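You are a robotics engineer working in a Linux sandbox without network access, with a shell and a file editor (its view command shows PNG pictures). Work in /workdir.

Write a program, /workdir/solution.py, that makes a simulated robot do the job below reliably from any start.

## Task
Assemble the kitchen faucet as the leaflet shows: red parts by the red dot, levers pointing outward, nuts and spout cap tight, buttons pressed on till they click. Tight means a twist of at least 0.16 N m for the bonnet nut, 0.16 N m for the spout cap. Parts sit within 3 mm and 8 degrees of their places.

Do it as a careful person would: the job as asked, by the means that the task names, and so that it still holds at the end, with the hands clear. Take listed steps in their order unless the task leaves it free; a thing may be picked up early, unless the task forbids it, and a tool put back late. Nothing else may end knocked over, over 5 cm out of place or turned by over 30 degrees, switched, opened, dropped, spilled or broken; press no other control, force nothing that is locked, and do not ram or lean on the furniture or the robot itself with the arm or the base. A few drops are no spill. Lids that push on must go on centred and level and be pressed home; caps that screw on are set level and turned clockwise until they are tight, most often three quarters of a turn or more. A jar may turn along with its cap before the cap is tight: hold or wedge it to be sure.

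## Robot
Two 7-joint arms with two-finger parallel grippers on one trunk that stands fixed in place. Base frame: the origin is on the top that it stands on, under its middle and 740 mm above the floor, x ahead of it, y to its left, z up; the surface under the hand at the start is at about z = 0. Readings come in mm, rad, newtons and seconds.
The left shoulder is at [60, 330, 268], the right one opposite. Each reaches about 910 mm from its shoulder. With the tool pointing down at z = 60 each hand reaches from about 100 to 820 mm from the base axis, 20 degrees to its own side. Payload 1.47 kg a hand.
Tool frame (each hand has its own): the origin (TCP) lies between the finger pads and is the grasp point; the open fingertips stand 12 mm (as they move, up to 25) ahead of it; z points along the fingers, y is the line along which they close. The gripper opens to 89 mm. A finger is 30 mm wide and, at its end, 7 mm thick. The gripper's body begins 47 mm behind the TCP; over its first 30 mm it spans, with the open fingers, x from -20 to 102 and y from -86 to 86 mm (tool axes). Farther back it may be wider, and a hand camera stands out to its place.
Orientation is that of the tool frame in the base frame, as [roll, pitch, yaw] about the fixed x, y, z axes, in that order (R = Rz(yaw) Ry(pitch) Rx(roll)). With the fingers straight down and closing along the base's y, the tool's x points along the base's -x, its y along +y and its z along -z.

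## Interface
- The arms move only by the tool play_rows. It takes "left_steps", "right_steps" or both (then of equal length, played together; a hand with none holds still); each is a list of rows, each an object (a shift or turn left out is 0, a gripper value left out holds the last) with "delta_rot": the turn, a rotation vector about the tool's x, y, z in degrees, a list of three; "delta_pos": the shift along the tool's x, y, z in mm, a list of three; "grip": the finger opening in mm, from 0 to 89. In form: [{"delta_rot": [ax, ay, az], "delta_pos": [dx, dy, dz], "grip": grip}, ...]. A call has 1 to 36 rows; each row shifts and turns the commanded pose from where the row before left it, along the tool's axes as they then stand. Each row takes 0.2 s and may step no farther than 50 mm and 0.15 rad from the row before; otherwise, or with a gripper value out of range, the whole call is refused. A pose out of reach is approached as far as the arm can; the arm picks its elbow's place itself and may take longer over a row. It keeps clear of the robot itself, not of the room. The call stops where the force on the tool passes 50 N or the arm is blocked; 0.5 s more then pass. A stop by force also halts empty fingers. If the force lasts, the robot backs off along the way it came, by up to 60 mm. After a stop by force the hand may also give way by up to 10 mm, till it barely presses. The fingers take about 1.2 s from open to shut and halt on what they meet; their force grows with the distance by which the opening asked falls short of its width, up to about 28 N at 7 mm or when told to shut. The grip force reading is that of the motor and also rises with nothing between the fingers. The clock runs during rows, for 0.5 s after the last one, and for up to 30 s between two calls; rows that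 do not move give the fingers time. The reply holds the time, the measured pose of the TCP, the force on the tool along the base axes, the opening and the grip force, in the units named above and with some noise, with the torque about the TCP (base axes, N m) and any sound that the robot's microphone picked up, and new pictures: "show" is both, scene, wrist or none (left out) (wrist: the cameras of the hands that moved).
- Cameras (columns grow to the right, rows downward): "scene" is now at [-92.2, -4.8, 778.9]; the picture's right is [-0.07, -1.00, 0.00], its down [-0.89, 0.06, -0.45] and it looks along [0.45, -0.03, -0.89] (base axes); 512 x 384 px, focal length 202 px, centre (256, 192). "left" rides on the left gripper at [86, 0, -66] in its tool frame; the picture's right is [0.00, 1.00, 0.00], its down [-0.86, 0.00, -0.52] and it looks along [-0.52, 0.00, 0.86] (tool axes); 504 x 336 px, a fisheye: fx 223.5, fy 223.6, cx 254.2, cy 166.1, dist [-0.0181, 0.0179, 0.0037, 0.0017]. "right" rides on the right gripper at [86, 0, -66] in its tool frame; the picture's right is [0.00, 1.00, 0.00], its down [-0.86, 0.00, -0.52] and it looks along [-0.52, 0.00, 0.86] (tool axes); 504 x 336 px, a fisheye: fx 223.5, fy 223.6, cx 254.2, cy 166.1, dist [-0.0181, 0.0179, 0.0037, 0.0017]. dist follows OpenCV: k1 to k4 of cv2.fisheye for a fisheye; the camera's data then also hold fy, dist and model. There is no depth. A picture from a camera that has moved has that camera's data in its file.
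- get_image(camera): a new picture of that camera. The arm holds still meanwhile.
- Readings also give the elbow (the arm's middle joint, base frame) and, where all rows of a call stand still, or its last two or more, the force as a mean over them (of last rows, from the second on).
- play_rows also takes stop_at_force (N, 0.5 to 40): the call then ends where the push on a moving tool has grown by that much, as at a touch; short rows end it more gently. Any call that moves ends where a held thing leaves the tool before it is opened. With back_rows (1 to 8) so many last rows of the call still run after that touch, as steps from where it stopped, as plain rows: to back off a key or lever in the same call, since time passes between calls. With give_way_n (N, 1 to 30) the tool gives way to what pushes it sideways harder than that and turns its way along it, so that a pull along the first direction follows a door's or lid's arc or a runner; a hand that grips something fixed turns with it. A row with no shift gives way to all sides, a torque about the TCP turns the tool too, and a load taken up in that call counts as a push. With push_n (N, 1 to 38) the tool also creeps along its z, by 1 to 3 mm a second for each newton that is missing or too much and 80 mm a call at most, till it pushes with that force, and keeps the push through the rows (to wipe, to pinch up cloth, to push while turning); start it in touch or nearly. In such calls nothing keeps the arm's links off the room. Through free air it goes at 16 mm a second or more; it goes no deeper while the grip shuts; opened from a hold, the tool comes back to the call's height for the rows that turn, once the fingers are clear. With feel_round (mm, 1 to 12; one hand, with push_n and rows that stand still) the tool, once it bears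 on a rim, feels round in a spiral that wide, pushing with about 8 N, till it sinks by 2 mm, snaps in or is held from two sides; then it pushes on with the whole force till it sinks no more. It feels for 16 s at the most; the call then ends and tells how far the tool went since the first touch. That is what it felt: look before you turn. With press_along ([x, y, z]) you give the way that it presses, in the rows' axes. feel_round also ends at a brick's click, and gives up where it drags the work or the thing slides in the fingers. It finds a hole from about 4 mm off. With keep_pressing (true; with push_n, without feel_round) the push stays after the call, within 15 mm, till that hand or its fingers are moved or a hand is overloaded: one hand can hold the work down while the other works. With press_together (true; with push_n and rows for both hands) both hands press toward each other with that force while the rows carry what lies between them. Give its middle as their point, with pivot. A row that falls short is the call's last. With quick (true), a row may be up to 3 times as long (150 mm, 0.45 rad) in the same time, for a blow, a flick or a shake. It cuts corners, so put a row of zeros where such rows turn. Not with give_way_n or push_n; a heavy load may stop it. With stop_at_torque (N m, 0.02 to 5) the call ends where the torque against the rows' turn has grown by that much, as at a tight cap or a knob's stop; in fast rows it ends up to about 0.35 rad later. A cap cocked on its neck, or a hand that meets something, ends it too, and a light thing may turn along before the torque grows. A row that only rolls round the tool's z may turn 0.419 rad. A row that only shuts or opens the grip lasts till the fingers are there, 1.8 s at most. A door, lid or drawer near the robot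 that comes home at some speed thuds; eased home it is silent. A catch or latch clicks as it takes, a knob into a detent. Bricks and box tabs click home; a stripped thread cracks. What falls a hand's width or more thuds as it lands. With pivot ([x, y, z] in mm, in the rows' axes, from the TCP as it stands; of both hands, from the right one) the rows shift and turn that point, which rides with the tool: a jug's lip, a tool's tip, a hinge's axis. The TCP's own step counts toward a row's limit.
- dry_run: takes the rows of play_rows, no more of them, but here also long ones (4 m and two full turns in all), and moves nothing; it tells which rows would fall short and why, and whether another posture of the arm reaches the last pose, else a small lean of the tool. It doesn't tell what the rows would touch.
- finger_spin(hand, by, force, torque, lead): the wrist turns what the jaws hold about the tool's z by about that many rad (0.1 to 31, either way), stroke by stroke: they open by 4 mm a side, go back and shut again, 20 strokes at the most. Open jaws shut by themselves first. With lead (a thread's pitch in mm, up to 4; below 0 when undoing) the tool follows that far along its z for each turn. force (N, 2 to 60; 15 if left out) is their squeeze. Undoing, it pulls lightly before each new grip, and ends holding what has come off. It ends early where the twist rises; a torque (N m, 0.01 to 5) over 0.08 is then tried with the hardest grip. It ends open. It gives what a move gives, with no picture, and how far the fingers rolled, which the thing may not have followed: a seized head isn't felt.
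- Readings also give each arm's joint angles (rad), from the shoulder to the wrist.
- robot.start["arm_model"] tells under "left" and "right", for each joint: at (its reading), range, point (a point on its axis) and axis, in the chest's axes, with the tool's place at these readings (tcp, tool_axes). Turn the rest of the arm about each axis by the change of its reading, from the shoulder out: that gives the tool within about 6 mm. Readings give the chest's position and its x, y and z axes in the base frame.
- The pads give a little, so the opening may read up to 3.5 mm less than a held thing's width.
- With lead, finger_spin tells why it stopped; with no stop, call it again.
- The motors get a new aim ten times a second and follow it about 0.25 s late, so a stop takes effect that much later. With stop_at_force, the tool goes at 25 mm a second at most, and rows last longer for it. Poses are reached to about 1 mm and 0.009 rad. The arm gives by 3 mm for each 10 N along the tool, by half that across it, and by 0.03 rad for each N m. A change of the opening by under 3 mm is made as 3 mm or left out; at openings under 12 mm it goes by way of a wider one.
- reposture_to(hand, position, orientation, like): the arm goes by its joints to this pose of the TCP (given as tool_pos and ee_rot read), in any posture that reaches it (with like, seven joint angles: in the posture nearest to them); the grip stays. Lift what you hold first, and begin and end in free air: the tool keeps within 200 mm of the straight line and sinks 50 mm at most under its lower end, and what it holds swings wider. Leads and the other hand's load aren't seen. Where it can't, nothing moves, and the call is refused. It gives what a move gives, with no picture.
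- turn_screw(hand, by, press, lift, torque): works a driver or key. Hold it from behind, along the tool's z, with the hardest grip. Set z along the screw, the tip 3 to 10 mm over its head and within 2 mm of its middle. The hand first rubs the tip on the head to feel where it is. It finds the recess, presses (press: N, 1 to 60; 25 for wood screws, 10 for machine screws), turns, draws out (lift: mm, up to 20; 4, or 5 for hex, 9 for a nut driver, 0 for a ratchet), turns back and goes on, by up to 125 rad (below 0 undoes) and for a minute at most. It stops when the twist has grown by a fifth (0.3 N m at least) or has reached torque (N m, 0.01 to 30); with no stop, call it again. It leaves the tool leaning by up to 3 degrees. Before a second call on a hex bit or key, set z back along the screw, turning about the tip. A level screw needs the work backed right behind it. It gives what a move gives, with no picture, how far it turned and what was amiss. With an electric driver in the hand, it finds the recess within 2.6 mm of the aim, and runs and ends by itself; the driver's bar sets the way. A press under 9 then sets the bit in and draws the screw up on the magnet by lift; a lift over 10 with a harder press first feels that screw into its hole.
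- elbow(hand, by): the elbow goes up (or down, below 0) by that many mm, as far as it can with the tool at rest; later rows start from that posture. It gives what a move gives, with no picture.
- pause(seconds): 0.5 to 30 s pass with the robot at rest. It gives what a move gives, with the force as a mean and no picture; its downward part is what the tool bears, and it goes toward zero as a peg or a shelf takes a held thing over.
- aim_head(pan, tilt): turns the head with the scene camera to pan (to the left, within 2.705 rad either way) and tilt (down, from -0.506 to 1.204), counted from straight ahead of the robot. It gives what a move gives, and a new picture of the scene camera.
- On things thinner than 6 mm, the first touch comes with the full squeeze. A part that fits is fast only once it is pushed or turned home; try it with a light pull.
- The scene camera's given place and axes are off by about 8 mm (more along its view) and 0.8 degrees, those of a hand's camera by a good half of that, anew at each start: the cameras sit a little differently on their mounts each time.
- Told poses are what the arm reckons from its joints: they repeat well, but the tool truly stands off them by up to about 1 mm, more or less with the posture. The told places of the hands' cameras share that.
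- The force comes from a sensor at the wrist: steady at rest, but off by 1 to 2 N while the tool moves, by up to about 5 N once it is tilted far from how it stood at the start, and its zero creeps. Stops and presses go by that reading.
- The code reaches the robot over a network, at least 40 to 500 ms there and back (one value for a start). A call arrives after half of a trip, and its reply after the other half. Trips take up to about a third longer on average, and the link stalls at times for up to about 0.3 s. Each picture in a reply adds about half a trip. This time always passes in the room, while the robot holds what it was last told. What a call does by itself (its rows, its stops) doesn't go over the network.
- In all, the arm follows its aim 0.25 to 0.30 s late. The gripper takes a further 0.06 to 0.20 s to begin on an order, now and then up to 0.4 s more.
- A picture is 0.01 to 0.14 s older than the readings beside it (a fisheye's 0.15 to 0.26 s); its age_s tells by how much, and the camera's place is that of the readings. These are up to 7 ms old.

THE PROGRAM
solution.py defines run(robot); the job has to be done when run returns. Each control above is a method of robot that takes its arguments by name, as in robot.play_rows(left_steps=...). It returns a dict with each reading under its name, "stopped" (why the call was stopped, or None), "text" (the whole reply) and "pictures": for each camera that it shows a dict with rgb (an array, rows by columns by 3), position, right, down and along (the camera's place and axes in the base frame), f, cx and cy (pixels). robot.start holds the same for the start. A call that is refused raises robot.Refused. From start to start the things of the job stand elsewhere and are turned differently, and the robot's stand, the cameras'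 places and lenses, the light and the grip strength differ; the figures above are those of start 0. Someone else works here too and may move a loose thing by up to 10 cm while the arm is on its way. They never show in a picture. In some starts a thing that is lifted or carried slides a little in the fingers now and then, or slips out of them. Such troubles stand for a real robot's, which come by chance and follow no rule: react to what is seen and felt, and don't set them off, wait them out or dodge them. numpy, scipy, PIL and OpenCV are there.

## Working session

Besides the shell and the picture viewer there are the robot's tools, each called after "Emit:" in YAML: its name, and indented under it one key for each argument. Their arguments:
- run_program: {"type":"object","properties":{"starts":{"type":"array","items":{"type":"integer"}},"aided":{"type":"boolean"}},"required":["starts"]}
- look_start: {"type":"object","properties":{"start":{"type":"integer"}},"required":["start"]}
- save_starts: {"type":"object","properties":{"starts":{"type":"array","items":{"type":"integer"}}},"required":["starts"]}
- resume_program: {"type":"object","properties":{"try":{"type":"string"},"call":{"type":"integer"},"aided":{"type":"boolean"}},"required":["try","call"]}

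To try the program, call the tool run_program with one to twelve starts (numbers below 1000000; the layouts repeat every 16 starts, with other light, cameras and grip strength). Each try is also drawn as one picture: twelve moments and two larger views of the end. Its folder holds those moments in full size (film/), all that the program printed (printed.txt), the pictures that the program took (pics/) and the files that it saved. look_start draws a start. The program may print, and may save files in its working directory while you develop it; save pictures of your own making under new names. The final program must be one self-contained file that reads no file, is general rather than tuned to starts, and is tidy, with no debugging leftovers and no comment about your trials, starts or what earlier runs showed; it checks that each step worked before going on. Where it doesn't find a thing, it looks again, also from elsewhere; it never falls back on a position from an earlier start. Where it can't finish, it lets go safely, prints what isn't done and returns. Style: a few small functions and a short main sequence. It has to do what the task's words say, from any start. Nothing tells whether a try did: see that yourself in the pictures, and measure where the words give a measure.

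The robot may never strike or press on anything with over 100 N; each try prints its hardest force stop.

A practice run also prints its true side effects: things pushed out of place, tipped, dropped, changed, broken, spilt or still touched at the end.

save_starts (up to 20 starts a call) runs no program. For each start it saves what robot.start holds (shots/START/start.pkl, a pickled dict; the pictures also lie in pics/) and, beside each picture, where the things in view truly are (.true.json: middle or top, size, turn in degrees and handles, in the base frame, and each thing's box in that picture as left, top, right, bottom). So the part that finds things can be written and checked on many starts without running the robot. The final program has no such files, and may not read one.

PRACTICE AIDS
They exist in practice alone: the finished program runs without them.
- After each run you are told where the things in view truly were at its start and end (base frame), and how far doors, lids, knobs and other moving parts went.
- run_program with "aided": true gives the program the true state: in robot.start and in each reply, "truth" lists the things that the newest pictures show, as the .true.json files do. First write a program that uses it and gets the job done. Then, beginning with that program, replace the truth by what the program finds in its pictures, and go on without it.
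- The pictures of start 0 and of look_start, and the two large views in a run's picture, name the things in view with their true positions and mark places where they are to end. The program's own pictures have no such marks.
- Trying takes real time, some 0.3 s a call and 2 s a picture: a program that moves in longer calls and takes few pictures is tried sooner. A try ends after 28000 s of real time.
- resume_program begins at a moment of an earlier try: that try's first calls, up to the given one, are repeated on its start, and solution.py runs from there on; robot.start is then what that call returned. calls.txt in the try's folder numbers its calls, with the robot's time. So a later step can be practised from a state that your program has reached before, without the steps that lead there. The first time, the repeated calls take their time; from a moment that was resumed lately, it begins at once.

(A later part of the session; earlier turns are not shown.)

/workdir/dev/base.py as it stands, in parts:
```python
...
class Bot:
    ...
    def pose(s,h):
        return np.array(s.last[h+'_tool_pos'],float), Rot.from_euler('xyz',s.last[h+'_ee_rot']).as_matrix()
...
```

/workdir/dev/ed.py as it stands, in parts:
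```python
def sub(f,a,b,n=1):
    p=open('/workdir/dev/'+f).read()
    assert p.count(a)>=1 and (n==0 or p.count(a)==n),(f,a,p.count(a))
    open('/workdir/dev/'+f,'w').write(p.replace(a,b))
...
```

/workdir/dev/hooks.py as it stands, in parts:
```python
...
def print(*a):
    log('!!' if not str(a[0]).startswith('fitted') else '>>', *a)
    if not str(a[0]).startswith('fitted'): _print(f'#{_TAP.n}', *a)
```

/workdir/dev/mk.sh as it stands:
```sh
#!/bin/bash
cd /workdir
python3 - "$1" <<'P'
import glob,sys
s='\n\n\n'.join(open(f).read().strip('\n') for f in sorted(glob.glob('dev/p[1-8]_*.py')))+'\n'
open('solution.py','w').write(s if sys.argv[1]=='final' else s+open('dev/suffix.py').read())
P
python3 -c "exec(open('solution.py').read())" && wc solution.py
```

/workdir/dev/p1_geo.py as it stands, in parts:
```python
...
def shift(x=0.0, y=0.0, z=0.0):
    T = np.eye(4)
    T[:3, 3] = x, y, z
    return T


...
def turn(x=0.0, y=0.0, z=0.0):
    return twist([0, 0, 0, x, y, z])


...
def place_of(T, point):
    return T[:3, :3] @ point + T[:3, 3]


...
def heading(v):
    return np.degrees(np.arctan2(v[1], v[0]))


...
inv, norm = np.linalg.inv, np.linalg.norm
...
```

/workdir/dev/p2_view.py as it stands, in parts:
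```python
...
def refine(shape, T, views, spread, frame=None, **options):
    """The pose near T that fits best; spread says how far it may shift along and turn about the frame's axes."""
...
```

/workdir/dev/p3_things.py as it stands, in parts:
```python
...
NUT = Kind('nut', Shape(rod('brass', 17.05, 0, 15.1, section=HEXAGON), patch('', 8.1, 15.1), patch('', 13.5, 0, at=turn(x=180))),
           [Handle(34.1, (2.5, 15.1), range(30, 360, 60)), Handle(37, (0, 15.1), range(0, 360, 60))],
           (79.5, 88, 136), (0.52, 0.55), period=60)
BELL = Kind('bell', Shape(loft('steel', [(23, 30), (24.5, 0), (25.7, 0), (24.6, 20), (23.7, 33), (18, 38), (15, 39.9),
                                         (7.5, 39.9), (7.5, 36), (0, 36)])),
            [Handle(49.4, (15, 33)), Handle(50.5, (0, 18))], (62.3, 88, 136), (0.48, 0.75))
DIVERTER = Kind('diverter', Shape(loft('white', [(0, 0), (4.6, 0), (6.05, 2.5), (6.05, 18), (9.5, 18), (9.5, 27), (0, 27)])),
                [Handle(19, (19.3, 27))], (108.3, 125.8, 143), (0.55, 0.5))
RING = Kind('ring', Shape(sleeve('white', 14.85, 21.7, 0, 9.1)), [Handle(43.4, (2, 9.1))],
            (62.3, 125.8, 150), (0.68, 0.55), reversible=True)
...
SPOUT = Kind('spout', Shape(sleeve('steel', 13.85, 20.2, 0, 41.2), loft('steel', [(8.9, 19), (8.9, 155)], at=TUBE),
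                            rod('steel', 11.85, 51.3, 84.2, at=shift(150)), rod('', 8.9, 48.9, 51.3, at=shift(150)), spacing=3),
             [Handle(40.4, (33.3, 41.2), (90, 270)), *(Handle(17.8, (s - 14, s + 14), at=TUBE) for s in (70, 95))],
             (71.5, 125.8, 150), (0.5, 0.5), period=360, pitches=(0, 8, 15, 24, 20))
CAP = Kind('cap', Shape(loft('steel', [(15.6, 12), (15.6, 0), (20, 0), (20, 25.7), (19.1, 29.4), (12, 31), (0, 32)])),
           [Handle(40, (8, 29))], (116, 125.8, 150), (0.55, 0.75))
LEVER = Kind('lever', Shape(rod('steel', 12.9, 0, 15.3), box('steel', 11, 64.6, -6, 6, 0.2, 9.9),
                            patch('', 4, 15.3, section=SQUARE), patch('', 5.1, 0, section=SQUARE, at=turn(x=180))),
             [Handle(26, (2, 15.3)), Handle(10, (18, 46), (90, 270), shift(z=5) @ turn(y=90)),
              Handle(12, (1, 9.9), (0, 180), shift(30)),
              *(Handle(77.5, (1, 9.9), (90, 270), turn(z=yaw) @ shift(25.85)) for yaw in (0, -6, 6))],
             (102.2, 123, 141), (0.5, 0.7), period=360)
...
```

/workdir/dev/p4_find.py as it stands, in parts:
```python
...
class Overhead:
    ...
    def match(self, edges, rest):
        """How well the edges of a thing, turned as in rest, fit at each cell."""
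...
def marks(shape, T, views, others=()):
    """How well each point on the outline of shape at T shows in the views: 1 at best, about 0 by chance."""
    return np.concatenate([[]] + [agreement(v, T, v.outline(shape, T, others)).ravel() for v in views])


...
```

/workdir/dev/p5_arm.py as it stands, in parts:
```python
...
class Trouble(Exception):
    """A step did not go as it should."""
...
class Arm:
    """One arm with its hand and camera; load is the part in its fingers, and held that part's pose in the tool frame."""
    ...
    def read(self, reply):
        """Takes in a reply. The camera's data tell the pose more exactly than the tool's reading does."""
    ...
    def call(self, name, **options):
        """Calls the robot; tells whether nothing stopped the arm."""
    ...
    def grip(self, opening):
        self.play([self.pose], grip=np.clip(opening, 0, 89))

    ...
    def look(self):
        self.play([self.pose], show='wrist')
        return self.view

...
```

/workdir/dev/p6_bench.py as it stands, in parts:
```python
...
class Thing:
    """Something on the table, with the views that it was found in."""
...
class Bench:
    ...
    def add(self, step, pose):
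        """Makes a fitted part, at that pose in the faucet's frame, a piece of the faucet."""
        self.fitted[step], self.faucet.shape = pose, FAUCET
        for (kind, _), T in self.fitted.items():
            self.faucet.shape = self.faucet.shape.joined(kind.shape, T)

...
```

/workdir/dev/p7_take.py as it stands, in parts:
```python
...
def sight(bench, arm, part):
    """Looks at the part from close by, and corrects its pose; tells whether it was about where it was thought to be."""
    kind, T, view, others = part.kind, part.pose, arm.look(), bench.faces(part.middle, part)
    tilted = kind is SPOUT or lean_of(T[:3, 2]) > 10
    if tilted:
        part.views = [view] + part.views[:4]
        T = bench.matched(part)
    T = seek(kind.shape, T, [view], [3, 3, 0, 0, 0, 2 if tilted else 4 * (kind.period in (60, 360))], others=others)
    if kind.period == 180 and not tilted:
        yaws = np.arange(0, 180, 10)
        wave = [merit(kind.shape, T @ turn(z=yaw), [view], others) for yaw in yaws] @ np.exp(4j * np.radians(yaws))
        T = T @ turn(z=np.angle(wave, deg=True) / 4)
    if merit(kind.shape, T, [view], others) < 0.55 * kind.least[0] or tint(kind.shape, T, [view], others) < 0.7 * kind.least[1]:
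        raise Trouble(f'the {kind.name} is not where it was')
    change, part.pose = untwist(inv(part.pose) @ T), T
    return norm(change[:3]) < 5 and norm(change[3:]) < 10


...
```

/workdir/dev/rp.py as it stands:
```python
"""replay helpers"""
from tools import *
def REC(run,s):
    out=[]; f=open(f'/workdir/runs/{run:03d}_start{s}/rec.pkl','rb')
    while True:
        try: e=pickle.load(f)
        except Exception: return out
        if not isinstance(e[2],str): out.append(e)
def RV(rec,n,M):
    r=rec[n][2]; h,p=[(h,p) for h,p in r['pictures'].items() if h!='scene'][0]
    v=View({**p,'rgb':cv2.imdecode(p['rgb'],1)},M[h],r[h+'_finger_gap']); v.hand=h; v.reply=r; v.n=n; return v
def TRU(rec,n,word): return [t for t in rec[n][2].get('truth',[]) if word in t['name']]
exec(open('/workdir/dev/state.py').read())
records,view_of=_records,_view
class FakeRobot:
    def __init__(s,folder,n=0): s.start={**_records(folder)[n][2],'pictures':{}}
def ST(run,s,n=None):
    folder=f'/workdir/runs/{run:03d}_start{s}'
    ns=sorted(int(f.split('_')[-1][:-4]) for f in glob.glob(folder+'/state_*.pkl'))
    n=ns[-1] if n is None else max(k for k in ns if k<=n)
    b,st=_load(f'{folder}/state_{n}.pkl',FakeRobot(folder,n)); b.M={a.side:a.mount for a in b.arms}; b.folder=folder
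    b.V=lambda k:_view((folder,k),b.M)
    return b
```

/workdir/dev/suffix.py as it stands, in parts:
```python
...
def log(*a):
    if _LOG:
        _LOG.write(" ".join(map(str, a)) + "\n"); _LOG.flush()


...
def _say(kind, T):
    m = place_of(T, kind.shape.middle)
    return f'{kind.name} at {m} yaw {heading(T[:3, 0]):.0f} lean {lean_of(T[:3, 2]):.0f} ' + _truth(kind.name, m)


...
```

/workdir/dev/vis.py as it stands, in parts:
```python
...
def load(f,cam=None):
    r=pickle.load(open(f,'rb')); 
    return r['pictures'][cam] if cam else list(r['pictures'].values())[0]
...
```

```bash
cd /workdir/runs; for f in 02[3-9]_*/log.txt; do grep -B1 "has slipped out" $f | grep -v "^--" | paste - - | sed -E "s|^|${f%/log.txt} |; s/F=\[[^]]*\] Tz=[^ ]* //; s/\{[^}]*\}//; s/ +/ /g" | cut -c1-260; done
```

```text
024_start11 #619 t=1444 R let_go>put_down>move 14 p=[ 395.1 -418. 55.6] yaw=-55 g=0.0 stopped in row 11 (right hand): the held thing left the tool; the commanded pose is now the measured one	!! the spout has slipped out
026_start11 #277 t=609 L let_go>put_down>travel 13 p=[215.9 105.6 133.7] yaw=-56 g=35.5 stopped in row 10 (left hand): the held thing left the tool; the commanded pose is now the measured one	!! the bell has slipped out
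026_start11 #458 t=1135 R persist>fit>lift 4 p=[ 405.9 -415.4 69.9] yaw=-54 g=4.1 stopped in row 3 (right hand): the held thing left the tool; the commanded pose is now the measured one	!! the spout has slipped out
026_start7 #621 t=1375 R fit>insert>travel 33 p=[ 122.9 -565.8 167.5] yaw=-134 g=11.6 stopped in row 4 (right hand): the held thing left the tool; the commanded pose is now the measured one	!! the lever has slipped out
026_start7 #646 t=1454 R persist>fit>lift 4 p=[ 170.8 -626.4 71.5] yaw=-129 g=12.0 stopped in row 4 (right hand): the held thing left the tool; the commanded pose is now the measured one	!! the lever has slipped out
026_start7 #726 t=1708 R fit>insert>travel 30 p=[ 403.7 -303.1 168.3] yaw=46 g=12.0 heard: thud | stopped in row 25 (right hand): the held thing left the tool; the commanded pose is now the measured one	!! the lever has slipped out
028_start2000 #270 t=531 L let_go>put_down>travel 13 p=[267.2 190.8 137.6] yaw=-30 g=35.1 heard: thud | stopped in row 7 (left hand): the held thing left the tool; the commanded pose is now the measured one	!! the bell has slipped out
028_start2012 #687 t=1320 R persist>fit>lift 4 p=[ 184.2 -163.7 88.6] yaw=59 g=35.2 stopped in row 4 (right hand): the held thing left the tool; the commanded pose is now the measured one	!! the bell has slipped out
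028_start2012 #842 t=1662 R let_go>put_down>travel 13 p=[ 209. -114.3 128.8] yaw=58 g=11.7 heard: thud | stopped in row 9 (right hand): the held thing left the tool; the commanded pose is now the measured one	!! the lever has slipped out
028_start2012 #1009 t=2045 R persist>fit>lift 4 p=[ 289.6 -621.2 71.9] yaw=-124 g=11.7 stopped in row 4 (right hand): the held thing left the tool; the commanded pose is now the measured one	!! the lever has slipped out
029_start2000 #266 t=531 L persist>fit>lift 4 p=[277.3 299.9 89.4] yaw=-15 g=35.5 stopped in row 4 (left hand): the held thing left the tool; the commanded pose is now the measured one	!! the bell has slipped out
029_start2000 #486 t=988 R fit>insert>travel 18 p=[ 418.4 -299.7 148.5] yaw=41 g=11.6 heard: thud | stopped in row 12 (right hand): the held thing left the tool; the commanded pose is now the measured one	!! the lever has slipped out
029_start2010 #247 t=498 L fit>insert>travel 22 p=[315.1 -50.6 182.8] yaw=-160 g=35.2 heard: thud | stopped in row 5 (left hand): the held thing left the tool; the commanded pose is now the measured one	!! the bell has slipped out
029_start2012 #553 t=1111 R persist>fit>lift 4 p=[ 289. -620.9 72.9] yaw=-123 g=11.7 stopped in row 4 (right hand): the held thing left the tool; the commanded pose is now the measured one	!! the lever has slipped out
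```

```bash
cd /workdir/dev; grep -l -i "crack" ../runs/02[1-9]*/log.txt; cat ed.py; python3 - <<'E'
from ed import *
sub('p7_take.py','''        T = T @ turn(z=np.angle(wave, deg=True) / 4)
''','''        T = T @ turn(z=np.angle(wave, deg=True) / 4)
    if kind is LEVER and not tilted:
        T = max((T @ turn(z=yaw) for yaw in range(0, 360, 6)), key=lambda T: marks(kind.shape, T, [view], others).sum())
        T = refine(kind.shape, T, [view], [1, 1, 0, 0, 0, 2], others=others)
''')
E
cat > t50.py <<'E'
"""lever sweep on recorded sights"""
from rp import *
import re
class A: pass
for a in sys.argv[1:]:
    run,s=map(int,a.split(':')); folder=f'/workdir/runs/{run:03d}_start{s}'; L=open(folder+'/log.txt').read().split('\n')
    for i,l in enumerate(L):
        m=re.match(r'  = sight \[.*?\] lever at \[(.*?)\] yaw (\S+) lean 0 (.*)',l)
        if not m: continue
        k=int(re.match(r'#(\d+)',[x for x in L[:i] if x.startswith('#')][-1])[1]); b=ST(run,s,k); mid=np.array(m[1].split(),float)
        b.parts=[p for p in b.parts if norm(p.middle-mid)>30 or p.kind is not LEVER]
        T=turn(z=float(m[2])); T=shift(*mid-place_of(T,LEVER.shape.middle))@T
        for spoil in 0,120:
            part=Thing(LEVER.shape,T@turn(z=spoil),LEVER); arm=A(); arm.look=lambda: b.V(k); t0=time.time()
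            try: r=sight(b,arm,part)
            except Trouble as e: r=str(e)
            print(a,k,spoil,f'{time.time()-t0:.1f}s',r,part.middle,round(heading(part.pose[:,0]),1),'was',m[2],m[3][:45])
    records.__defaults__[0].clear()
E
python3 t50.py 29:2010 29:2012 29:2000 29:2001
```

```text
def sub(f,a,b,n=1):
    p=open('/workdir/dev/'+f).read()
    assert p.count(a)>=1 and (n==0 or p.count(a)==n),(f,a,p.count(a))
    open('/workdir/dev/'+f,'w').write(p.replace(a,b))
def func(f,name,new,indent=''):
    """replace def/class name by new text"""
    import re
    p=open('/workdir/dev/'+f).read()
    m=re.search(rf'^{indent}(def|class) {name}\b.*\n(({indent}[ ].*)?\n)*',p,re.M); assert m,(f,name)
    tail=len(m.group(0))-len(m.group(0).rstrip('\n'))
    open('/workdir/dev/'+f,'w').write(p[:m.start()]+(new.strip('\n')+'\n'*tail if new else '')+p[m.end():])
29:2010 577 0 0.3s True [294.83  28.05   7.7 ] -173.1 was -173 truth [294.0, 27.0, 8.0] yaw -174.0 tilt 0 er
29:2010 577 120 0.2s False [294.8   28.16   7.7 ] -173.4 was -173 truth [294.0, 27.0, 8.0] yaw -174.0 tilt 0 er
29:2010 598 0 0.2s False [ 330.78 -372.42    7.7 ] 4.6 was -90 truth [330.0, -372.0, 8.0] yaw 5.0 tilt 0 err
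29:2010 598 120 0.2s False [ 330.78 -372.21    7.7 ] 5.3 was -90 truth [330.0, -372.0, 8.0] yaw 5.0 tilt 0 err
29:2010 619 0 0.2s True [ 327.29 -370.9     7.7 ] 4.3 was 4 truth [327.0, -370.0, 8.0] yaw 5.0 tilt 0 err
29:2010 619 120 0.2s False [ 327.31 -371.02    7.7 ] 4.0 was 4 truth [327.0, -370.0, 8.0] yaw 5.0 tilt 0 err
29:2012 409 0 0.3s True [ 183.99 -305.86    7.7 ] -67.2 was -67 truth [184.0, -306.0, 8.0] yaw -66.0 tilt 0 e
29:2012 409 120 0.2s False [ 184.   -305.81    7.7 ] -67.3 was -67 truth [184.0, -306.0, 8.0] yaw -66.0 tilt 0 e
29:2012 521 0 0.3s True [201.53 -86.49   7.7 ] -60.9 was -61 truth [202.0, -87.0, 8.0] yaw -60.0 tilt 0 er
29:2012 521 120 0.3s False [201.51 -86.49   7.7 ] -61.0 was -61 truth [202.0, -87.0, 8.0] yaw -60.0 tilt 0 er
29:2012 548 0 0.2s True [ 292.46 -593.29    7.7 ] 86.9 was 87 truth [292.0, -594.0, 8.0] yaw 87.0 tilt 0 er
29:2012 548 120 0.2s False [ 292.7 -593.3    7.7] 86.4 was 87 truth [292.0, -594.0, 8.0] yaw 87.0 tilt 0 er
29:2012 571 0 0.2s True [ 291.74 -589.52    7.7 ] 80.2 was 80 truth [291.0, -590.0, 8.0] yaw 80.0 tilt 0 er
29:2012 571 120 0.2s False [ 291.61 -589.49    7.7 ] 80.6 was 80 truth [291.0, -590.0, 8.0] yaw 80.0 tilt 0 er
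29:2000 350 0 0.2s True [ 145.2  -169.24    7.7 ] -169.3 was -169 truth [145.0, -169.0, 8.0] yaw -169.0 tilt 0 
29:2000 350 120 0.2s False [ 145.24 -169.38    7.7 ] -168.9 was -169 truth [145.0, -169.0, 8.0] yaw -169.0 tilt 0 
29:2000 457 0 0.3s True [ 184.41 -110.1     7.7 ] -4.5 was -5 truth [186.0, -110.0, 8.0] yaw -4.0 tilt 0 er
29:2000 457 120 0.3s False [ 184.42 -110.08    7.7 ] -4.5 was -5 truth [186.0, -110.0, 8.0] yaw -4.0 tilt 0 er
29:2000 478 0 0.2s True [ 237.62 -545.47    7.7 ] 160.6 was 161 truth [237.0, -545.0, 8.0] yaw 161.0 tilt 0 e
29:2000 478 120 0.2s False [ 237.81 -545.01    7.7 ] 159.6 was 161 truth [237.0, -545.0, 8.0] yaw 161.0 tilt 0 e
29:2000 531 0 0.2s True [ 279.14 -520.25    7.7 ] -177.7 was -178 truth [279.0, -521.0, 8.0] yaw -177.0 tilt 0 
29:2000 531 120 0.2s False [ 279.15 -520.36    7.7 ] -177.4 was -178 truth [279.0, -521.0, 8.0] yaw -177.0 tilt 0 
29:2001 435 0 0.2s True [ 523.67 -375.86    7.7 ] -99.3 was -99 truth [523.0, -376.0, 8.0] yaw -99.0 tilt 0 e
29:2001 435 120 0.2s False [ 523.61 -375.88    7.7 ] -99.5 was -99 truth [523.0, -376.0, 8.0] yaw -99.0 tilt 0 e
29:2001 454 0 0.2s True [ 311.93 -408.58    7.7 ] -81.1 was -81 truth [312.0, -409.0, 8.0] yaw -81.0 tilt 0 e
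29:2001 454 120 0.2s False [ 312.02 -408.55    7.7 ] -80.9 was -81 truth [312.0, -409.0, 8.0] yaw -81.0 tilt 0 e
```

```bash
cd /workdir/dev; cat > exper.py <<'E'
def _startno(): return int(_os.getcwd().split('start')[-1])


def _experiment():
    """starts 3000-3999: the harness opens the fingers in mid-carry now and then, to exercise the recovery"""
    if not 3000 <= _startno() < 4000:
        return None
    rng, done, play = np.random.default_rng(_startno()), set(), Arm.play
    odds = {BELL: 0.6, LEVER: 0.3, SPOUT: 0.3, CAP: 0.5, NUT: 0.3, RING: 0.3, DIVERTER: 0.25}

    def dropping(arm, poses, grip=None, **options):
        f = _sys._getframe(1)
        if arm.load and f.f_code.co_name == 'travel' and len(poses) > 8:
            b = f.f_locals['self']; key = len(b.todo)
            if key not in done:
                done.add(key)
                if rng.random() < odds.get(arm.load.kind, 0.2):
                    poses = poses[:36]; k = int(rng.integers(1, len(poses) - 1)); part, arm.load = arm.load, None
                    rows = arm.rows(poses[:k + 3]); gap = arm.gap
                    for r in rows[k:]: r['grip'] = float(gap + 8)
                    arm.call('play_rows', **{arm.side + '_steps': rows})
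                    part.pose = arm.pose @ arm.held
                    arm.look(); log('   FAKE DROP', _say(part.kind, part.pose))
                    arm.grip(gap - 14)
                    raise Trouble(f'FAKE drop of the {part.kind.name}')
        return play(arm, poses, grip, **options)
    Arm.play = dropping
    return None
E
./mk.sh
```

```text
 1678 10252 80522 solution.py
```

Emit:
run_program:
  starts: [3008,3011,3012,3014,3017,3022]
  aided: true

```text
start 3008: the program ran to its end; ended at 2009 s after 808 calls; force stops 0; side effects: fa bell1 on the floor; picture: runs/030_start3008/film.png
truly, at the start (base frame, mm): hot cartridge middle [476.0, 135.0, 30.0], turned 133.0 degrees; bell cover middle [268.0, 302.0, 20.0], turned 67.0 degrees; lever handle middle [186.0, -110.0, 8.0], turned -4.0 degrees; cold cartridge middle [489.0, -53.0, 30.0], turned -104.0 degrees; bell cover middle [506.0, 253.0, 20.0], turned 169.0 degrees; lever handle middle [145.0, -169.0, 8.0], turned -169.0 degrees; spray diverter middle [419.0, 362.0, 14.0], turned -9.0 degrees; bearing ring middle [342.0, 343.0, 5.0], turned 91.0 degrees; swivel spout middle [375.0, -396.0, 29.0], turned 144.0 degrees; bonnet nut middle [173.0, 4.0, 8.0], turned -149.0 degrees; hot button middle [202.0, -262.0, 6.0], turned 75.0 degrees; bonnet nut middle [299.0, 65.0, 8.0], turned 24.0 degrees; cold button middle [178.0, -219.0, 6.0], turned -17.0 degrees; spout cap middle [339.0, -264.0, 16.0], turned 27.0 degrees; leaflet middle [654.0, -36.0, 133.0], turned -83.0 degrees
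truly, at the end (base frame, mm): hot cartridge middle [400.0, 52.0, 93.0], turned 91.0 degrees; bell cover middle [401.0, 52.0, 82.0], turned 28.0 degrees; lever handle middle [186.0, -110.0, 8.0], turned -4.0 degrees; cold cartridge middle [400.0, -152.0, 93.0], turned -90.0 degrees; lever handle middle [145.0, -169.0, 8.0], turned -169.0 degrees; spray diverter middle [419.0, 362.0, 14.0], turned -9.0 degrees; bearing ring middle [342.0, 343.0, 5.0], turned 91.0 degrees; swivel spout middle [375.0, -396.0, 29.0], turned 144.0 degrees; bonnet nut middle [400.0, -152.0, 83.0], turned -63.0 degrees; hot button middle [202.0, -262.0, 6.0], turned 75.0 degrees; cold button middle [178.0, -219.0, 6.0], turned -17.0 degrees; spout cap middle [339.0, -264.0, 16.0], turned 27.0 degrees
#242 FAKE drop of the bell
#311 the bell has slipped out
#454 no way to take the bell
#539 the bell is not where it was
#625 the bell is not where it was
#637 the left arm did not get there: None
#651 the left arm did not get there: None
#665 the left arm did not get there: None
#679 the left arm did not get there: None
#693 the left arm did not get there: None
#707 the left arm did not get there: None
#721 the left arm did not get there: None
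#735 the left arm did not get there: None
#749 the left arm did not get there: None
#763 the left arm did not get there: None
#777 the left arm did not get there: None
#791 the left arm did not get there: None
#805 the left arm did not get there: None
#808 not done: bell, diverter, ring, spout, cap, lever, lever, red button, blue button
#808 cpu 746 mem 404 calls 808

start 3011: the program ran to its end; ended at 4594 s after 1980 calls; force stops 0; side effects: none; picture: runs/030_start3011/film.png
truly, at the start (base frame, mm): hot cartridge middle [188.0, 189.0, 30.0], turned 42.0 degrees; bell cover middle [92.0, 50.0, 20.0], turned 95.0 degrees; lever handle middle [283.0, -1.0, 8.0], turned -173.0 degrees; cold cartridge middle [462.0, 286.0, 30.0], turned 33.0 degrees; bell cover middle [579.0, 212.0, 20.0], turned -159.0 degrees; lever handle middle [332.0, -402.0, 8.0], turned 169.0 degrees; spray diverter middle [350.0, 262.0, 14.0], turned 167.0 degrees; bearing ring middle [494.0, 3.0, 5.0], turned 79.0 degrees; swivel spout middle [440.0, -372.0, 25.0], turned -141.0 degrees; bonnet nut middle [156.0, -18.0, 8.0], turned -88.0 degrees; hot button middle [180.0, -305.0, 6.0], turned -139.0 degrees; bonnet nut middle [304.0, 157.0, 8.0], turned 94.0 degrees; cold button middle [146.0, -235.0, 6.0], turned 29.0 degrees; spout cap middle [315.0, -298.0, 16.0], turned 63.0 degrees; leaflet middle [654.0, -58.0, 133.0], turned -95.0 degrees
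truly, at the end (base frame, mm): hot cartridge middle [400.0, 52.0, 93.0], turned 91.0 degrees; bell cover middle [92.0, 50.0, 20.0], turned 95.0 degrees; lever handle middle [283.0, -1.0, 8.0], turned -173.0 degrees; cold cartridge middle [400.0, -152.0, 93.0], turned -90.0 degrees; bell cover middle [579.0, 212.0, 20.0], turned -159.0 degrees; lever handle middle [332.0, -402.0, 8.0], turned 169.0 degrees; spray diverter middle [350.0, 262.0, 14.0], turned 167.0 degrees; bearing ring middle [494.0, 3.0, 5.0], turned 79.0 degrees; swivel spout middle [440.0, -372.0, 25.0], turned -141.0 degrees; bonnet nut middle [400.0, 52.0, 83.0], turned -1.0 degrees; hot button middle [180.0, -305.0, 6.0], turned -139.0 degrees; bonnet nut middle [161.0, 351.0, 17.0], turned -41.0 degrees; cold button middle [146.0, -235.0, 6.0], turned 29.0 degrees; spout cap middle [315.0, -298.0, 16.0], turned 63.0 degrees
#184 FAKE drop of the nut
#345 no way to take the nut
#389 no way to take the nut
#422 no way to take the nut
#519 no way to take the nut
#627 no way to take the nut
#734 no way to take the nut
#826 no way to take the nut
#933 no way to take the nut
#1040 no way to take the nut
#1195 no way to take the nut
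#1350 no way to take the nut
#1496 no way to take the nut
#1623 no way to take the nut
#1731 no way to take the nut
#1849 no way to take the nut
#1978 no way to take the nut
#1980 not done: nut, bell, bell, diverter, ring, spout, cap, lever, lever, red button, blue button
#1980 cpu 1824 mem 404 calls 1980

start 3012: the program ran to its end; ended at 2661 s after 1084 calls; force stops 0; side effects: none; picture: runs/030_start3012/film.png
truly, at the start (base frame, mm): hot cartridge middle [107.0, 140.0, 30.0], turned 133.0 degrees; bell cover middle [289.0, 253.0, 20.0], turned -110.0 degrees; lever handle middle [61.0, -196.0, 8.0], turned 57.0 degrees; cold cartridge middle [300.0, 82.0, 30.0], turned -138.0 degrees; bell cover middle [320.0, 402.0, 20.0], turned -31.0 degrees; lever handle middle [185.0, -327.0, 8.0], turned -69.0 degrees; spray diverter middle [319.0, 148.0, 14.0], turned -1.0 degrees; bearing ring middle [297.0, 501.0, 5.0], turned 123.0 degrees; swivel spout middle [475.0, -229.0, 24.0], turned -69.0 degrees; bonnet nut middle [256.0, 20.0, 8.0], turned 174.0 degrees; hot button middle [187.0, -93.0, 6.0], turned -120.0 degrees; bonnet nut middle [182.0, 222.0, 8.0], turned -21.0 degrees; cold button middle [182.0, -37.0, 6.0], turned -102.0 degrees; spout cap middle [308.0, -162.0, 16.0], turned -81.0 degrees; leaflet middle [601.0, 167.0, 133.0], turned -103.0 degrees
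truly, at the end (base frame, mm): bell cover middle [401.0, 152.0, 82.0], turned -109.0 degrees; lever handle middle [401.0, -79.0, 109.0], turned -89.0 degrees; cold cartridge middle [400.0, -52.0, 93.0], turned -90.0 degrees; bell cover middle [401.0, -53.0, 82.0], turned -27.0 degrees; lever handle middle [400.0, 178.0, 110.0], turned 90.0 degrees; bearing ring middle [401.0, 49.0, 67.0], turned 33.0 degrees; swivel spout middle [330.0, 50.0, 114.0], turned -91.0 degrees; hot button middle [400.0, 152.0, 125.0], turned -107.0 degrees; cold button middle [348.0, -46.0, 10.0], turned -94.0 degrees; spout cap middle [400.0, 50.0, 128.0], turned 22.0 degrees
#94 FAKE drop of the red cartridge
#193 FAKE drop of the blue cartridge
#325 the nut has slipped out
#379 the fingers have no proper hold on the nut
#511 FAKE drop of the bell
#567 the bell has slipped out
#827 the fingers have no proper hold on the lever
#904 FAKE drop of the blue button
#918 no way to take the blue button
#1082 no blue button is to be seen
#1084 not done: blue button
#1084 cpu 788 mem 407 calls 1084

start 3014: the program ran to its end; ended at 2312 s after 1023 calls; force stops 0; side effects: none; picture: runs/030_start3014/film.png
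truly, at the start (base frame, mm): hot cartridge middle [483.0, 21.0, 30.0], turned -26.0 degrees; bell cover middle [306.0, 221.0, 20.0], turned 19.0 degrees; lever handle middle [158.0, -405.0, 8.0], turned 52.0 degrees; cold cartridge middle [487.0, 270.0, 30.0], turned -169.0 degrees; bell cover middle [266.0, -84.0, 20.0], turned -112.0 degrees; lever handle middle [331.0, -393.0, 8.0], turned 59.0 degrees; spray diverter middle [357.0, 350.0, 14.0], turned 46.0 degrees; bearing ring middle [105.0, 62.0, 5.0], turned 103.0 degrees; swivel spout middle [495.0, -382.0, 31.0], turned 64.0 degrees; bonnet nut middle [299.0, 27.0, 8.0], turned -86.0 degrees; hot button middle [181.0, -194.0, 6.0], turned 8.0 degrees; bonnet nut middle [205.0, 336.0, 8.0], turned 27.0 degrees; cold button middle [150.0, -236.0, 6.0], turned 22.0 degrees; spout cap middle [315.0, -301.0, 16.0], turned 176.0 degrees; leaflet middle [638.0, 13.0, 133.0], turned -95.0 degrees
truly, at the end (base frame, mm): bell cover middle [400.0, -152.0, 82.0], turned -26.0 degrees; lever handle middle [400.0, -178.0, 110.0], turned -90.0 degrees; cold cartridge middle [400.0, -152.0, 93.0], turned 90.0 degrees; bell cover middle [400.0, 51.0, 82.0], turned -112.0 degrees; lever handle middle [400.0, 78.0, 110.0], turned 90.0 degrees; spray diverter middle [401.0, -50.0, 122.0], turned -2.0 degrees; bearing ring middle [401.0, -51.0, 67.0], turned 149.0 degrees; swivel spout middle [330.0, -50.0, 114.0], turned -91.0 degrees; hot button middle [400.0, 52.0, 125.0], turned -13.0 degrees; cold button middle [400.0, -152.0, 125.0], turned -5.0 degrees; spout cap middle [400.0, -50.0, 128.0], turned -31.0 degrees
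#123 FAKE drop of the blue cartridge
#262 the fingers have no proper hold on the nut
#290 FAKE drop of the nut
#458 the diverter has slipped out
#476 the diverter is not where it was
#493 the diverter is not where it was
#602 FAKE drop of the red button
#709 FAKE drop of the lever
#811 FAKE drop of the lever
#832 the fingers have no proper hold on the lever
#855 the lever has slipped out
#1023 cpu 791 mem 352 calls 1023

start 3017: the program ran to its end; ended at 2344 s after 949 calls; force stops 0; side effects: none; picture: runs/030_start3017/film.png
truly, at the start (base frame, mm): hot cartridge middle [333.0, 330.0, 30.0], turned 18.0 degrees; bell cover middle [322.0, 74.0, 20.0], turned 12.0 degrees; lever handle middle [241.0, -571.0, 8.0], turned 17.0 degrees; cold cartridge middle [91.0, 109.0, 30.0], turned -166.0 degrees; bell cover middle [283.0, 163.0, 20.0], turned -137.0 degrees; lever handle middle [237.0, -286.0, 8.0], turned 27.0 degrees; spray diverter middle [327.0, -1.0, 14.0], turned -33.0 degrees; bearing ring middle [555.0, 269.0, 5.0], turned -49.0 degrees; swivel spout middle [443.0, -446.0, 25.0], turned -77.0 degrees; bonnet nut middle [187.0, -120.0, 8.0], turned 20.0 degrees; hot button middle [273.0, -466.0, 6.0], turned 123.0 degrees; bonnet nut middle [188.0, 155.0, 8.0], turned 13.0 degrees; cold button middle [281.0, -370.0, 6.0], turned 131.0 degrees; spout cap middle [275.0, -175.0, 16.0], turned 156.0 degrees; leaflet middle [588.0, -120.0, 133.0], turned -89.0 degrees
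truly, at the end (base frame, mm): bell cover middle [400.0, -252.0, 82.0], turned 167.0 degrees; lever handle middle [400.0, -279.0, 110.0], turned -90.0 degrees; cold cartridge middle [400.0, -252.0, 93.0], turned -90.0 degrees; bell cover middle [401.0, -49.0, 82.0], turned -138.0 degrees; lever handle middle [401.0, -22.0, 110.0], turned 89.0 degrees; bearing ring middle [401.0, -151.0, 67.0], turned -94.0 degrees; swivel spout middle [330.0, -150.0, 114.0], turned -91.0 degrees; hot button middle [400.0, -48.0, 125.0], turned -32.0 degrees; cold button middle [400.0, -252.0, 125.0], turned 145.0 degrees; spout cap middle [400.0, -150.0, 128.0], turned -99.0 degrees
#207 FAKE drop of the nut
#298 FAKE drop of the bell
#407 FAKE drop of the bell
#430 the bell has slipped out
#762 the lever has slipped out
#838 FAKE drop of the red button
#949 cpu 911 mem 354 calls 949

start 3022: the program ran to its end; ended at 2928 s after 1125 calls; force stops 0; side effects: none; picture: runs/030_start3022/film.png
truly, at the start (base frame, mm): hot cartridge middle [488.0, 244.0, 30.0], turned -19.0 degrees; bell cover middle [322.0, 295.0, 20.0], turned 63.0 degrees; lever handle middle [145.0, -45.0, 8.0], turned 147.0 degrees; cold cartridge middle [387.0, 229.0, 30.0], turned -94.0 degrees; bell cover middle [238.0, 15.0, 20.0], turned -77.0 degrees; lever handle middle [334.0, -8.0, 8.0], turned -82.0 degrees; spray diverter middle [302.0, 124.0, 14.0], turned 23.0 degrees; bearing ring middle [89.0, 106.0, 5.0], turned -21.0 degrees; swivel spout middle [503.0, -328.0, 43.0], turned -131.0 degrees; bonnet nut middle [191.0, 234.0, 8.0], turned 140.0 degrees; hot button middle [264.0, -275.0, 6.0], turned 74.0 degrees; bonnet nut middle [200.0, 311.0, 8.0],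 turned 60.0 degrees; cold button middle [241.0, -328.0, 6.0], turned -143.0 degrees; spout cap middle [318.0, -225.0, 16.0], turned -104.0 degrees; leaflet middle [617.0, -15.0, 133.0], turned -86.0 degrees
truly, at the end (base frame, mm): hot cartridge middle [400.0, 102.0, 93.0], turned -90.0 degrees; bell cover middle [401.0, -103.0, 82.0], turned 17.0 degrees; lever handle middle [336.0, -484.0, 7.0], turned 141.0 degrees; cold cartridge middle [400.0, -102.0, 93.0], turned -89.0 degrees; bell cover middle [401.0, 102.0, 82.0], turned -32.0 degrees; lever handle middle [285.0, 22.0, 8.0], turned 162.0 degrees; bearing ring middle [401.0, -1.0, 67.0], turned 9.0 degrees; swivel spout middle [330.0, 1.0, 114.0], turned -91.0 degrees; hot button middle [264.0, -275.0, 6.0], turned 74.0 degrees; cold button middle [241.0, -328.0, 6.0], turned -143.0 degrees; spout cap middle [400.0, 0.0, 128.0], turned 15.0 degrees
#133 FAKE drop of the nut
#217 FAKE drop of the nut
#364 FAKE drop of the diverter
#675 FAKE drop of the lever
#710 no way to take the lever
#733 no way to take the lever
#756 no way to take the lever
#812 the lever is not where it was
#827 no way to take the lever
#854 the fingers have no proper hold on the lever
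#881 no way to take the lever
#944 no way to take the lever
#965 no way to take the lever
#989 the lever is not where it was
#1002 no way to take the lever
#1030 the fingers have no proper hold on the lever
#1060 the fingers have no proper hold on the lever
#1125 no way to take the lever
#1125 not done: lever, lever, red button, blue button
#1125 cpu 1548 mem 390 calls 1125
```

```bash
cd /workdir; grep -h "FAKE DROP" runs/030_*/log.txt | cut -c1-170; dev/sm 030 3011 "#17[0-9] " "#52[0-9] " 220 | cut -c1-220 | head -70
```

```text
   FAKE DROP bell at [424.3  81.1 165.6] yaw -38 lean 0 truth [268.0, 302.0, 20.0] yaw 67.0 tilt 0 err [ 156.3 -220.9  145.6]
   FAKE DROP nut at [359.3  97.7 153.3] yaw 119 lean 0 truth [156.0, -18.0, 8.0] yaw -88.0 tilt 0 err [203.3 115.7 145.3]
   FAKE DROP red cartridge at [132.3 129.3 119.6] yaw -142 lean 0 truth [111.0, 134.0, 30.0] yaw 142.0 tilt 0 err [21.3 -4.7 89.6]
   FAKE DROP blue cartridge at [344.7  26.2 128.1] yaw -30 lean 0 truth [317.0, 61.0, 30.0] yaw -134.0 tilt 0 err [ 27.7 -34.8  98.1]
   FAKE DROP bell at [390.4 327.  164.1] yaw -11 lean 0 truth [347.0, 386.0, 20.0] yaw -1.0 tilt 180 err [ 43.4 -59.  144.1]
   FAKE DROP blue button at [301.  -28.1 127.7] yaw -17 lean 0 truth [348.0, -46.0, 10.0] yaw -94.0 tilt 90 err [-47.   17.9 117.7]
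   FAKE DROP blue cartridge at [ 399.2 -153.1  130.9] yaw 180 lean 0 truth [391.0, -152.0, 114.0] yaw 92.0 tilt 6 err [ 8.2 -1.1 16.9]
   FAKE DROP nut at [409.6 153.3 152.6] yaw 43 lean 0 truth [400.0, 52.0, 83.0] yaw 178.0 tilt 0 err [  9.6 101.3  69.6]
   FAKE DROP red button at [ 299.3 -375.1   96.4] yaw -48 lean 0 
   FAKE DROP lever at [ 441.4 -219.   177.7] yaw 73 lean 0 
   FAKE DROP lever at [ 265.8 -436.    97.5] yaw 44 lean 2 
   FAKE DROP nut at [ 399.9 -252.9  152.6] yaw 120 lean 0 truth [283.0, -319.0, 8.0] yaw 6.0 tilt 0 err [116.9  66.1 144.6]
   FAKE DROP bell at [400.7 -47.6 156.8] yaw -0 lean 0 truth [400.0, -48.0, 82.0] yaw 0.0 tilt 0 err [ 0.7  0.4 74.8]
   FAKE DROP bell at [473.9  77.6 164.6] yaw -32 lean 0 truth [503.0, 132.0, 20.0] yaw -8.0 tilt 180 err [-29.1 -54.4 144.6]
   FAKE DROP red button at [399.7 -47.8 145.7] yaw 90 lean 0 truth [424.0, 27.0, 6.0] yaw -77.0 tilt 0 err [-24.3 -74.8 139.7]
   FAKE DROP nut at [300.5 365.6  96.8] yaw 47 lean 0 truth [279.0, 304.0, 8.0] yaw 165.0 tilt 0 err [21.5 61.6 88.8]
   FAKE DROP nut at [254.4 343.1  98.4] yaw 20 lean 0 truth [228.0, 305.0, 8.0] yaw 65.0 tilt 0 err [26.4 38.1 90.4]
   FAKE DROP diverter at [377.1  32.6 159.4] yaw -0 lean 0 truth [111.0, 213.0, 8.0] yaw 21.0 tilt 78 err [ 266.1 -180.4  151.4]
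   FAKE DROP lever at [399.6 128.8 149.6] yaw 90 lean 0 truth [285.0, 22.0, 8.0] yaw 162.0 tilt 0 err [114.6 106.8 141.6]
 = inspect off seat [ 0.3 0.2 -0.5 0. 0. -0. ] merit 0.57 blue cartridge at [ 399.8 -151.7 92.3] yaw -0 lean 0 truth [400.0, -152.0, 93.0] yaw -90.0 tilt 0 err [-0.2 0.3 -0.7]
>> fitted: blue cartridge
======== FIT nut after call 170
 = approach left square True handle 0 open 52.1 polar [-35.4 298.9 27.2 0. 0. 160.2] part in tool [ 0. -0. 27.2] lean 0
 = sight nut at [303.3 156.5 7.6] yaw 34 lean 0 truth [304.0, 157.0, 8.0] yaw 94.0 tilt 0 err [-0.7 -0.5 -0.4] merit 0.82
#177 t=380 L squeeze>grip>dropping 1 p=[304. 156. 27.9] yaw=-55 F=[-0.7 -0.2 0. ] Tz=0.02 g=33.9 
 = check_hold held [-0.8 0. 27.7] lean 0.2 moved [-0. -0.4 -0. 0.2 -0. 0. ] merit 0.81 nut at [303.4 157.3 52.6] yaw 35 lean 1 truth [304.0, 157.0, 52.0] yaw 95.0 tilt 0 err [-0.6 0.3 0.6]
!! FAKE drop of the nut
======== FIT nut after call 186
 = search nut [199.3 -62.3] [519.3 257.7] views 4
 0 [0.25, 0.84] nut at [413.2 158.7 33.5] yaw 1 lean 98 truth [156.0, -18.0, 8.0] yaw -88.0 tilt 0 err [257.2 176.7 25.5]
 = search nut (-20, -720) (720, 720) views 14
 31 [0.5, 0.93] nut at [158.7 348.2 18.5] yaw -126 lean 90 truth [161.0, 351.0, 17.0] yaw -41.0 tilt 90 err [-2.3 -2.8 1.5]
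 = search nut [ -1.3 188.2] [318.7 508.2] views 4
 28 [0.49, 1.0] nut at [161.7 351.9 19.3] yaw -130 lean 90 truth [161.0, 351.0, 17.0] yaw -41.0 tilt 90 err [0.7 0.9 2.3]
 = find_parts missing []
 = approach right square True handle 0 open 52.1 polar [ 73. 326.6 27.2 0. 0. 170.8] part in tool [ 0. 0. 27.2] lean 0
 = sight nut at [155.5 -17.9 7.6] yaw 31 lean 0 truth [156.0, -18.0, 8.0] yaw -88.0 tilt 0 err [-0.5 0.1 -0.4] merit 0.85
#283 t=629 R squeeze>grip>dropping 1 p=[156.2 -17.5 27.2] yaw=62 F=[-0.1 -0.1 0.3] Tz=0.0 g=33.9 
 = check_hold held [-1. 0. 27.1] lean 0.2 moved [-0.4 -0.2 0. -0.1 0.2 0. ] merit 0.78 nut at [155. -18.3 52.8] yaw 32 lean 0 truth [156.0, -18.0, 53.0] yaw -88.0 tilt 0 err [-1. -0.3 -0.2]
 = check_hold held [-1. 0.1 27.1] lean 0.2 moved [ 0. -0. -0. 0. -0. -0.] merit 0.68 nut at [399. 52.8 143.9] yaw 120 lean 0 truth [399.0, 52.0, 144.0] yaw 0.0 tilt 0 err [ 0. 0.8 -0.1]
 = lower True above goal [ 0.2 -0. 0.1]
#296 t=654 R squeeze>grip>dropping 1 p=[400.3 52.3 104.4] yaw=153 F=[-0.6 -1.2 0.2] Tz=0.02 g=33.9 
#301 t=664 R squeeze>grip>dropping 1 p=[399.1 52.6 103. ] yaw=153 F=[-1.3 0.3 0.7] Tz=0.02 g=33.9 
#306 t=674 R squeeze>grip>dropping 1 p=[399.8 52.4 101.7] yaw=154 F=[-0.8 -1.5 0.9] Tz=0.0 g=33.9 
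#311 t=684 R squeeze>grip>dropping 1 p=[400.3 51.9 100.4] yaw=153 F=[0.4 0.8 0. ] Tz=-0.01 g=33.9 
#316 t=691 R squeeze>grip>dropping 1 p=[400.1 52.2 100.8] yaw=180 F=[-0.2 1.4 -0.1] Tz=0.0 g=33.9 
 = press height -0.3
 = inspect off seat [ 0. 0.1 -0.2 0. 0. -0.8] merit 0.65 nut at [399.6 52.2 82.5] yaw -1 lean 0 truth [400.0, 52.0, 83.0] yaw -1.0 tilt 0 err [-0.4 0.2 -0.5]
>> fitted: nut
======== FIT nut after call 325
!! no way to take the nut
======== FIT nut after call 345
 = search nut [ 1.7 191.9] [321.7 511.9] views 4
 29 [0.52, 0.98] nut at [161.7 351.5 18.3] yaw 51 lean 90 truth [161.0, 351.0, 17.0] yaw -41.0 tilt 90 err [0.7 0.5 1.3]
!! no way to take the nut
======== FIT nut after call 389
 = search nut [ 1.7 191.5] [321.7 511.5] views 4
 30 [0.5, 1.0] nut at [162.4 352. 19.1] yaw -129 lean 92 truth [161.0, 351.0, 17.0] yaw -41.0 tilt 90 err [1.4 1. 2.1]
!! no way to take the nut
======== FIT nut after call 422
 = search nut [ 2.4 192. ] [322.4 512. ] views 4
 25 [0.49, 1.0] nut at [161.4 352. 17.9] yaw 50 lean 90 truth [161.0, 351.0, 17.0] yaw -41.0 tilt 90 err [0.4 1. 0.9]
 = search nut (-20, -720) (720, 720) views 14
 31 [0.5, 0.96] nut at [160.1 349.7 17.8] yaw -124 lean 90 truth [161.0, 351.0, 17.0] yaw -41.0 tilt 90 err [-0.9 -1.3 0.8]
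 = search nut [ 0.1 189.7] [320.1 509.7] views 4
 31 [0.52, 0.9] nut at [158. 347.1 20.3] yaw -127 lean 90 truth [161.0, 351.0, 17.0] yaw -41.0 tilt 90 err [-3. -3.9 3.3]
 = find_parts missing []
!! no way to take the nut
======== FIT nut after call 519
```

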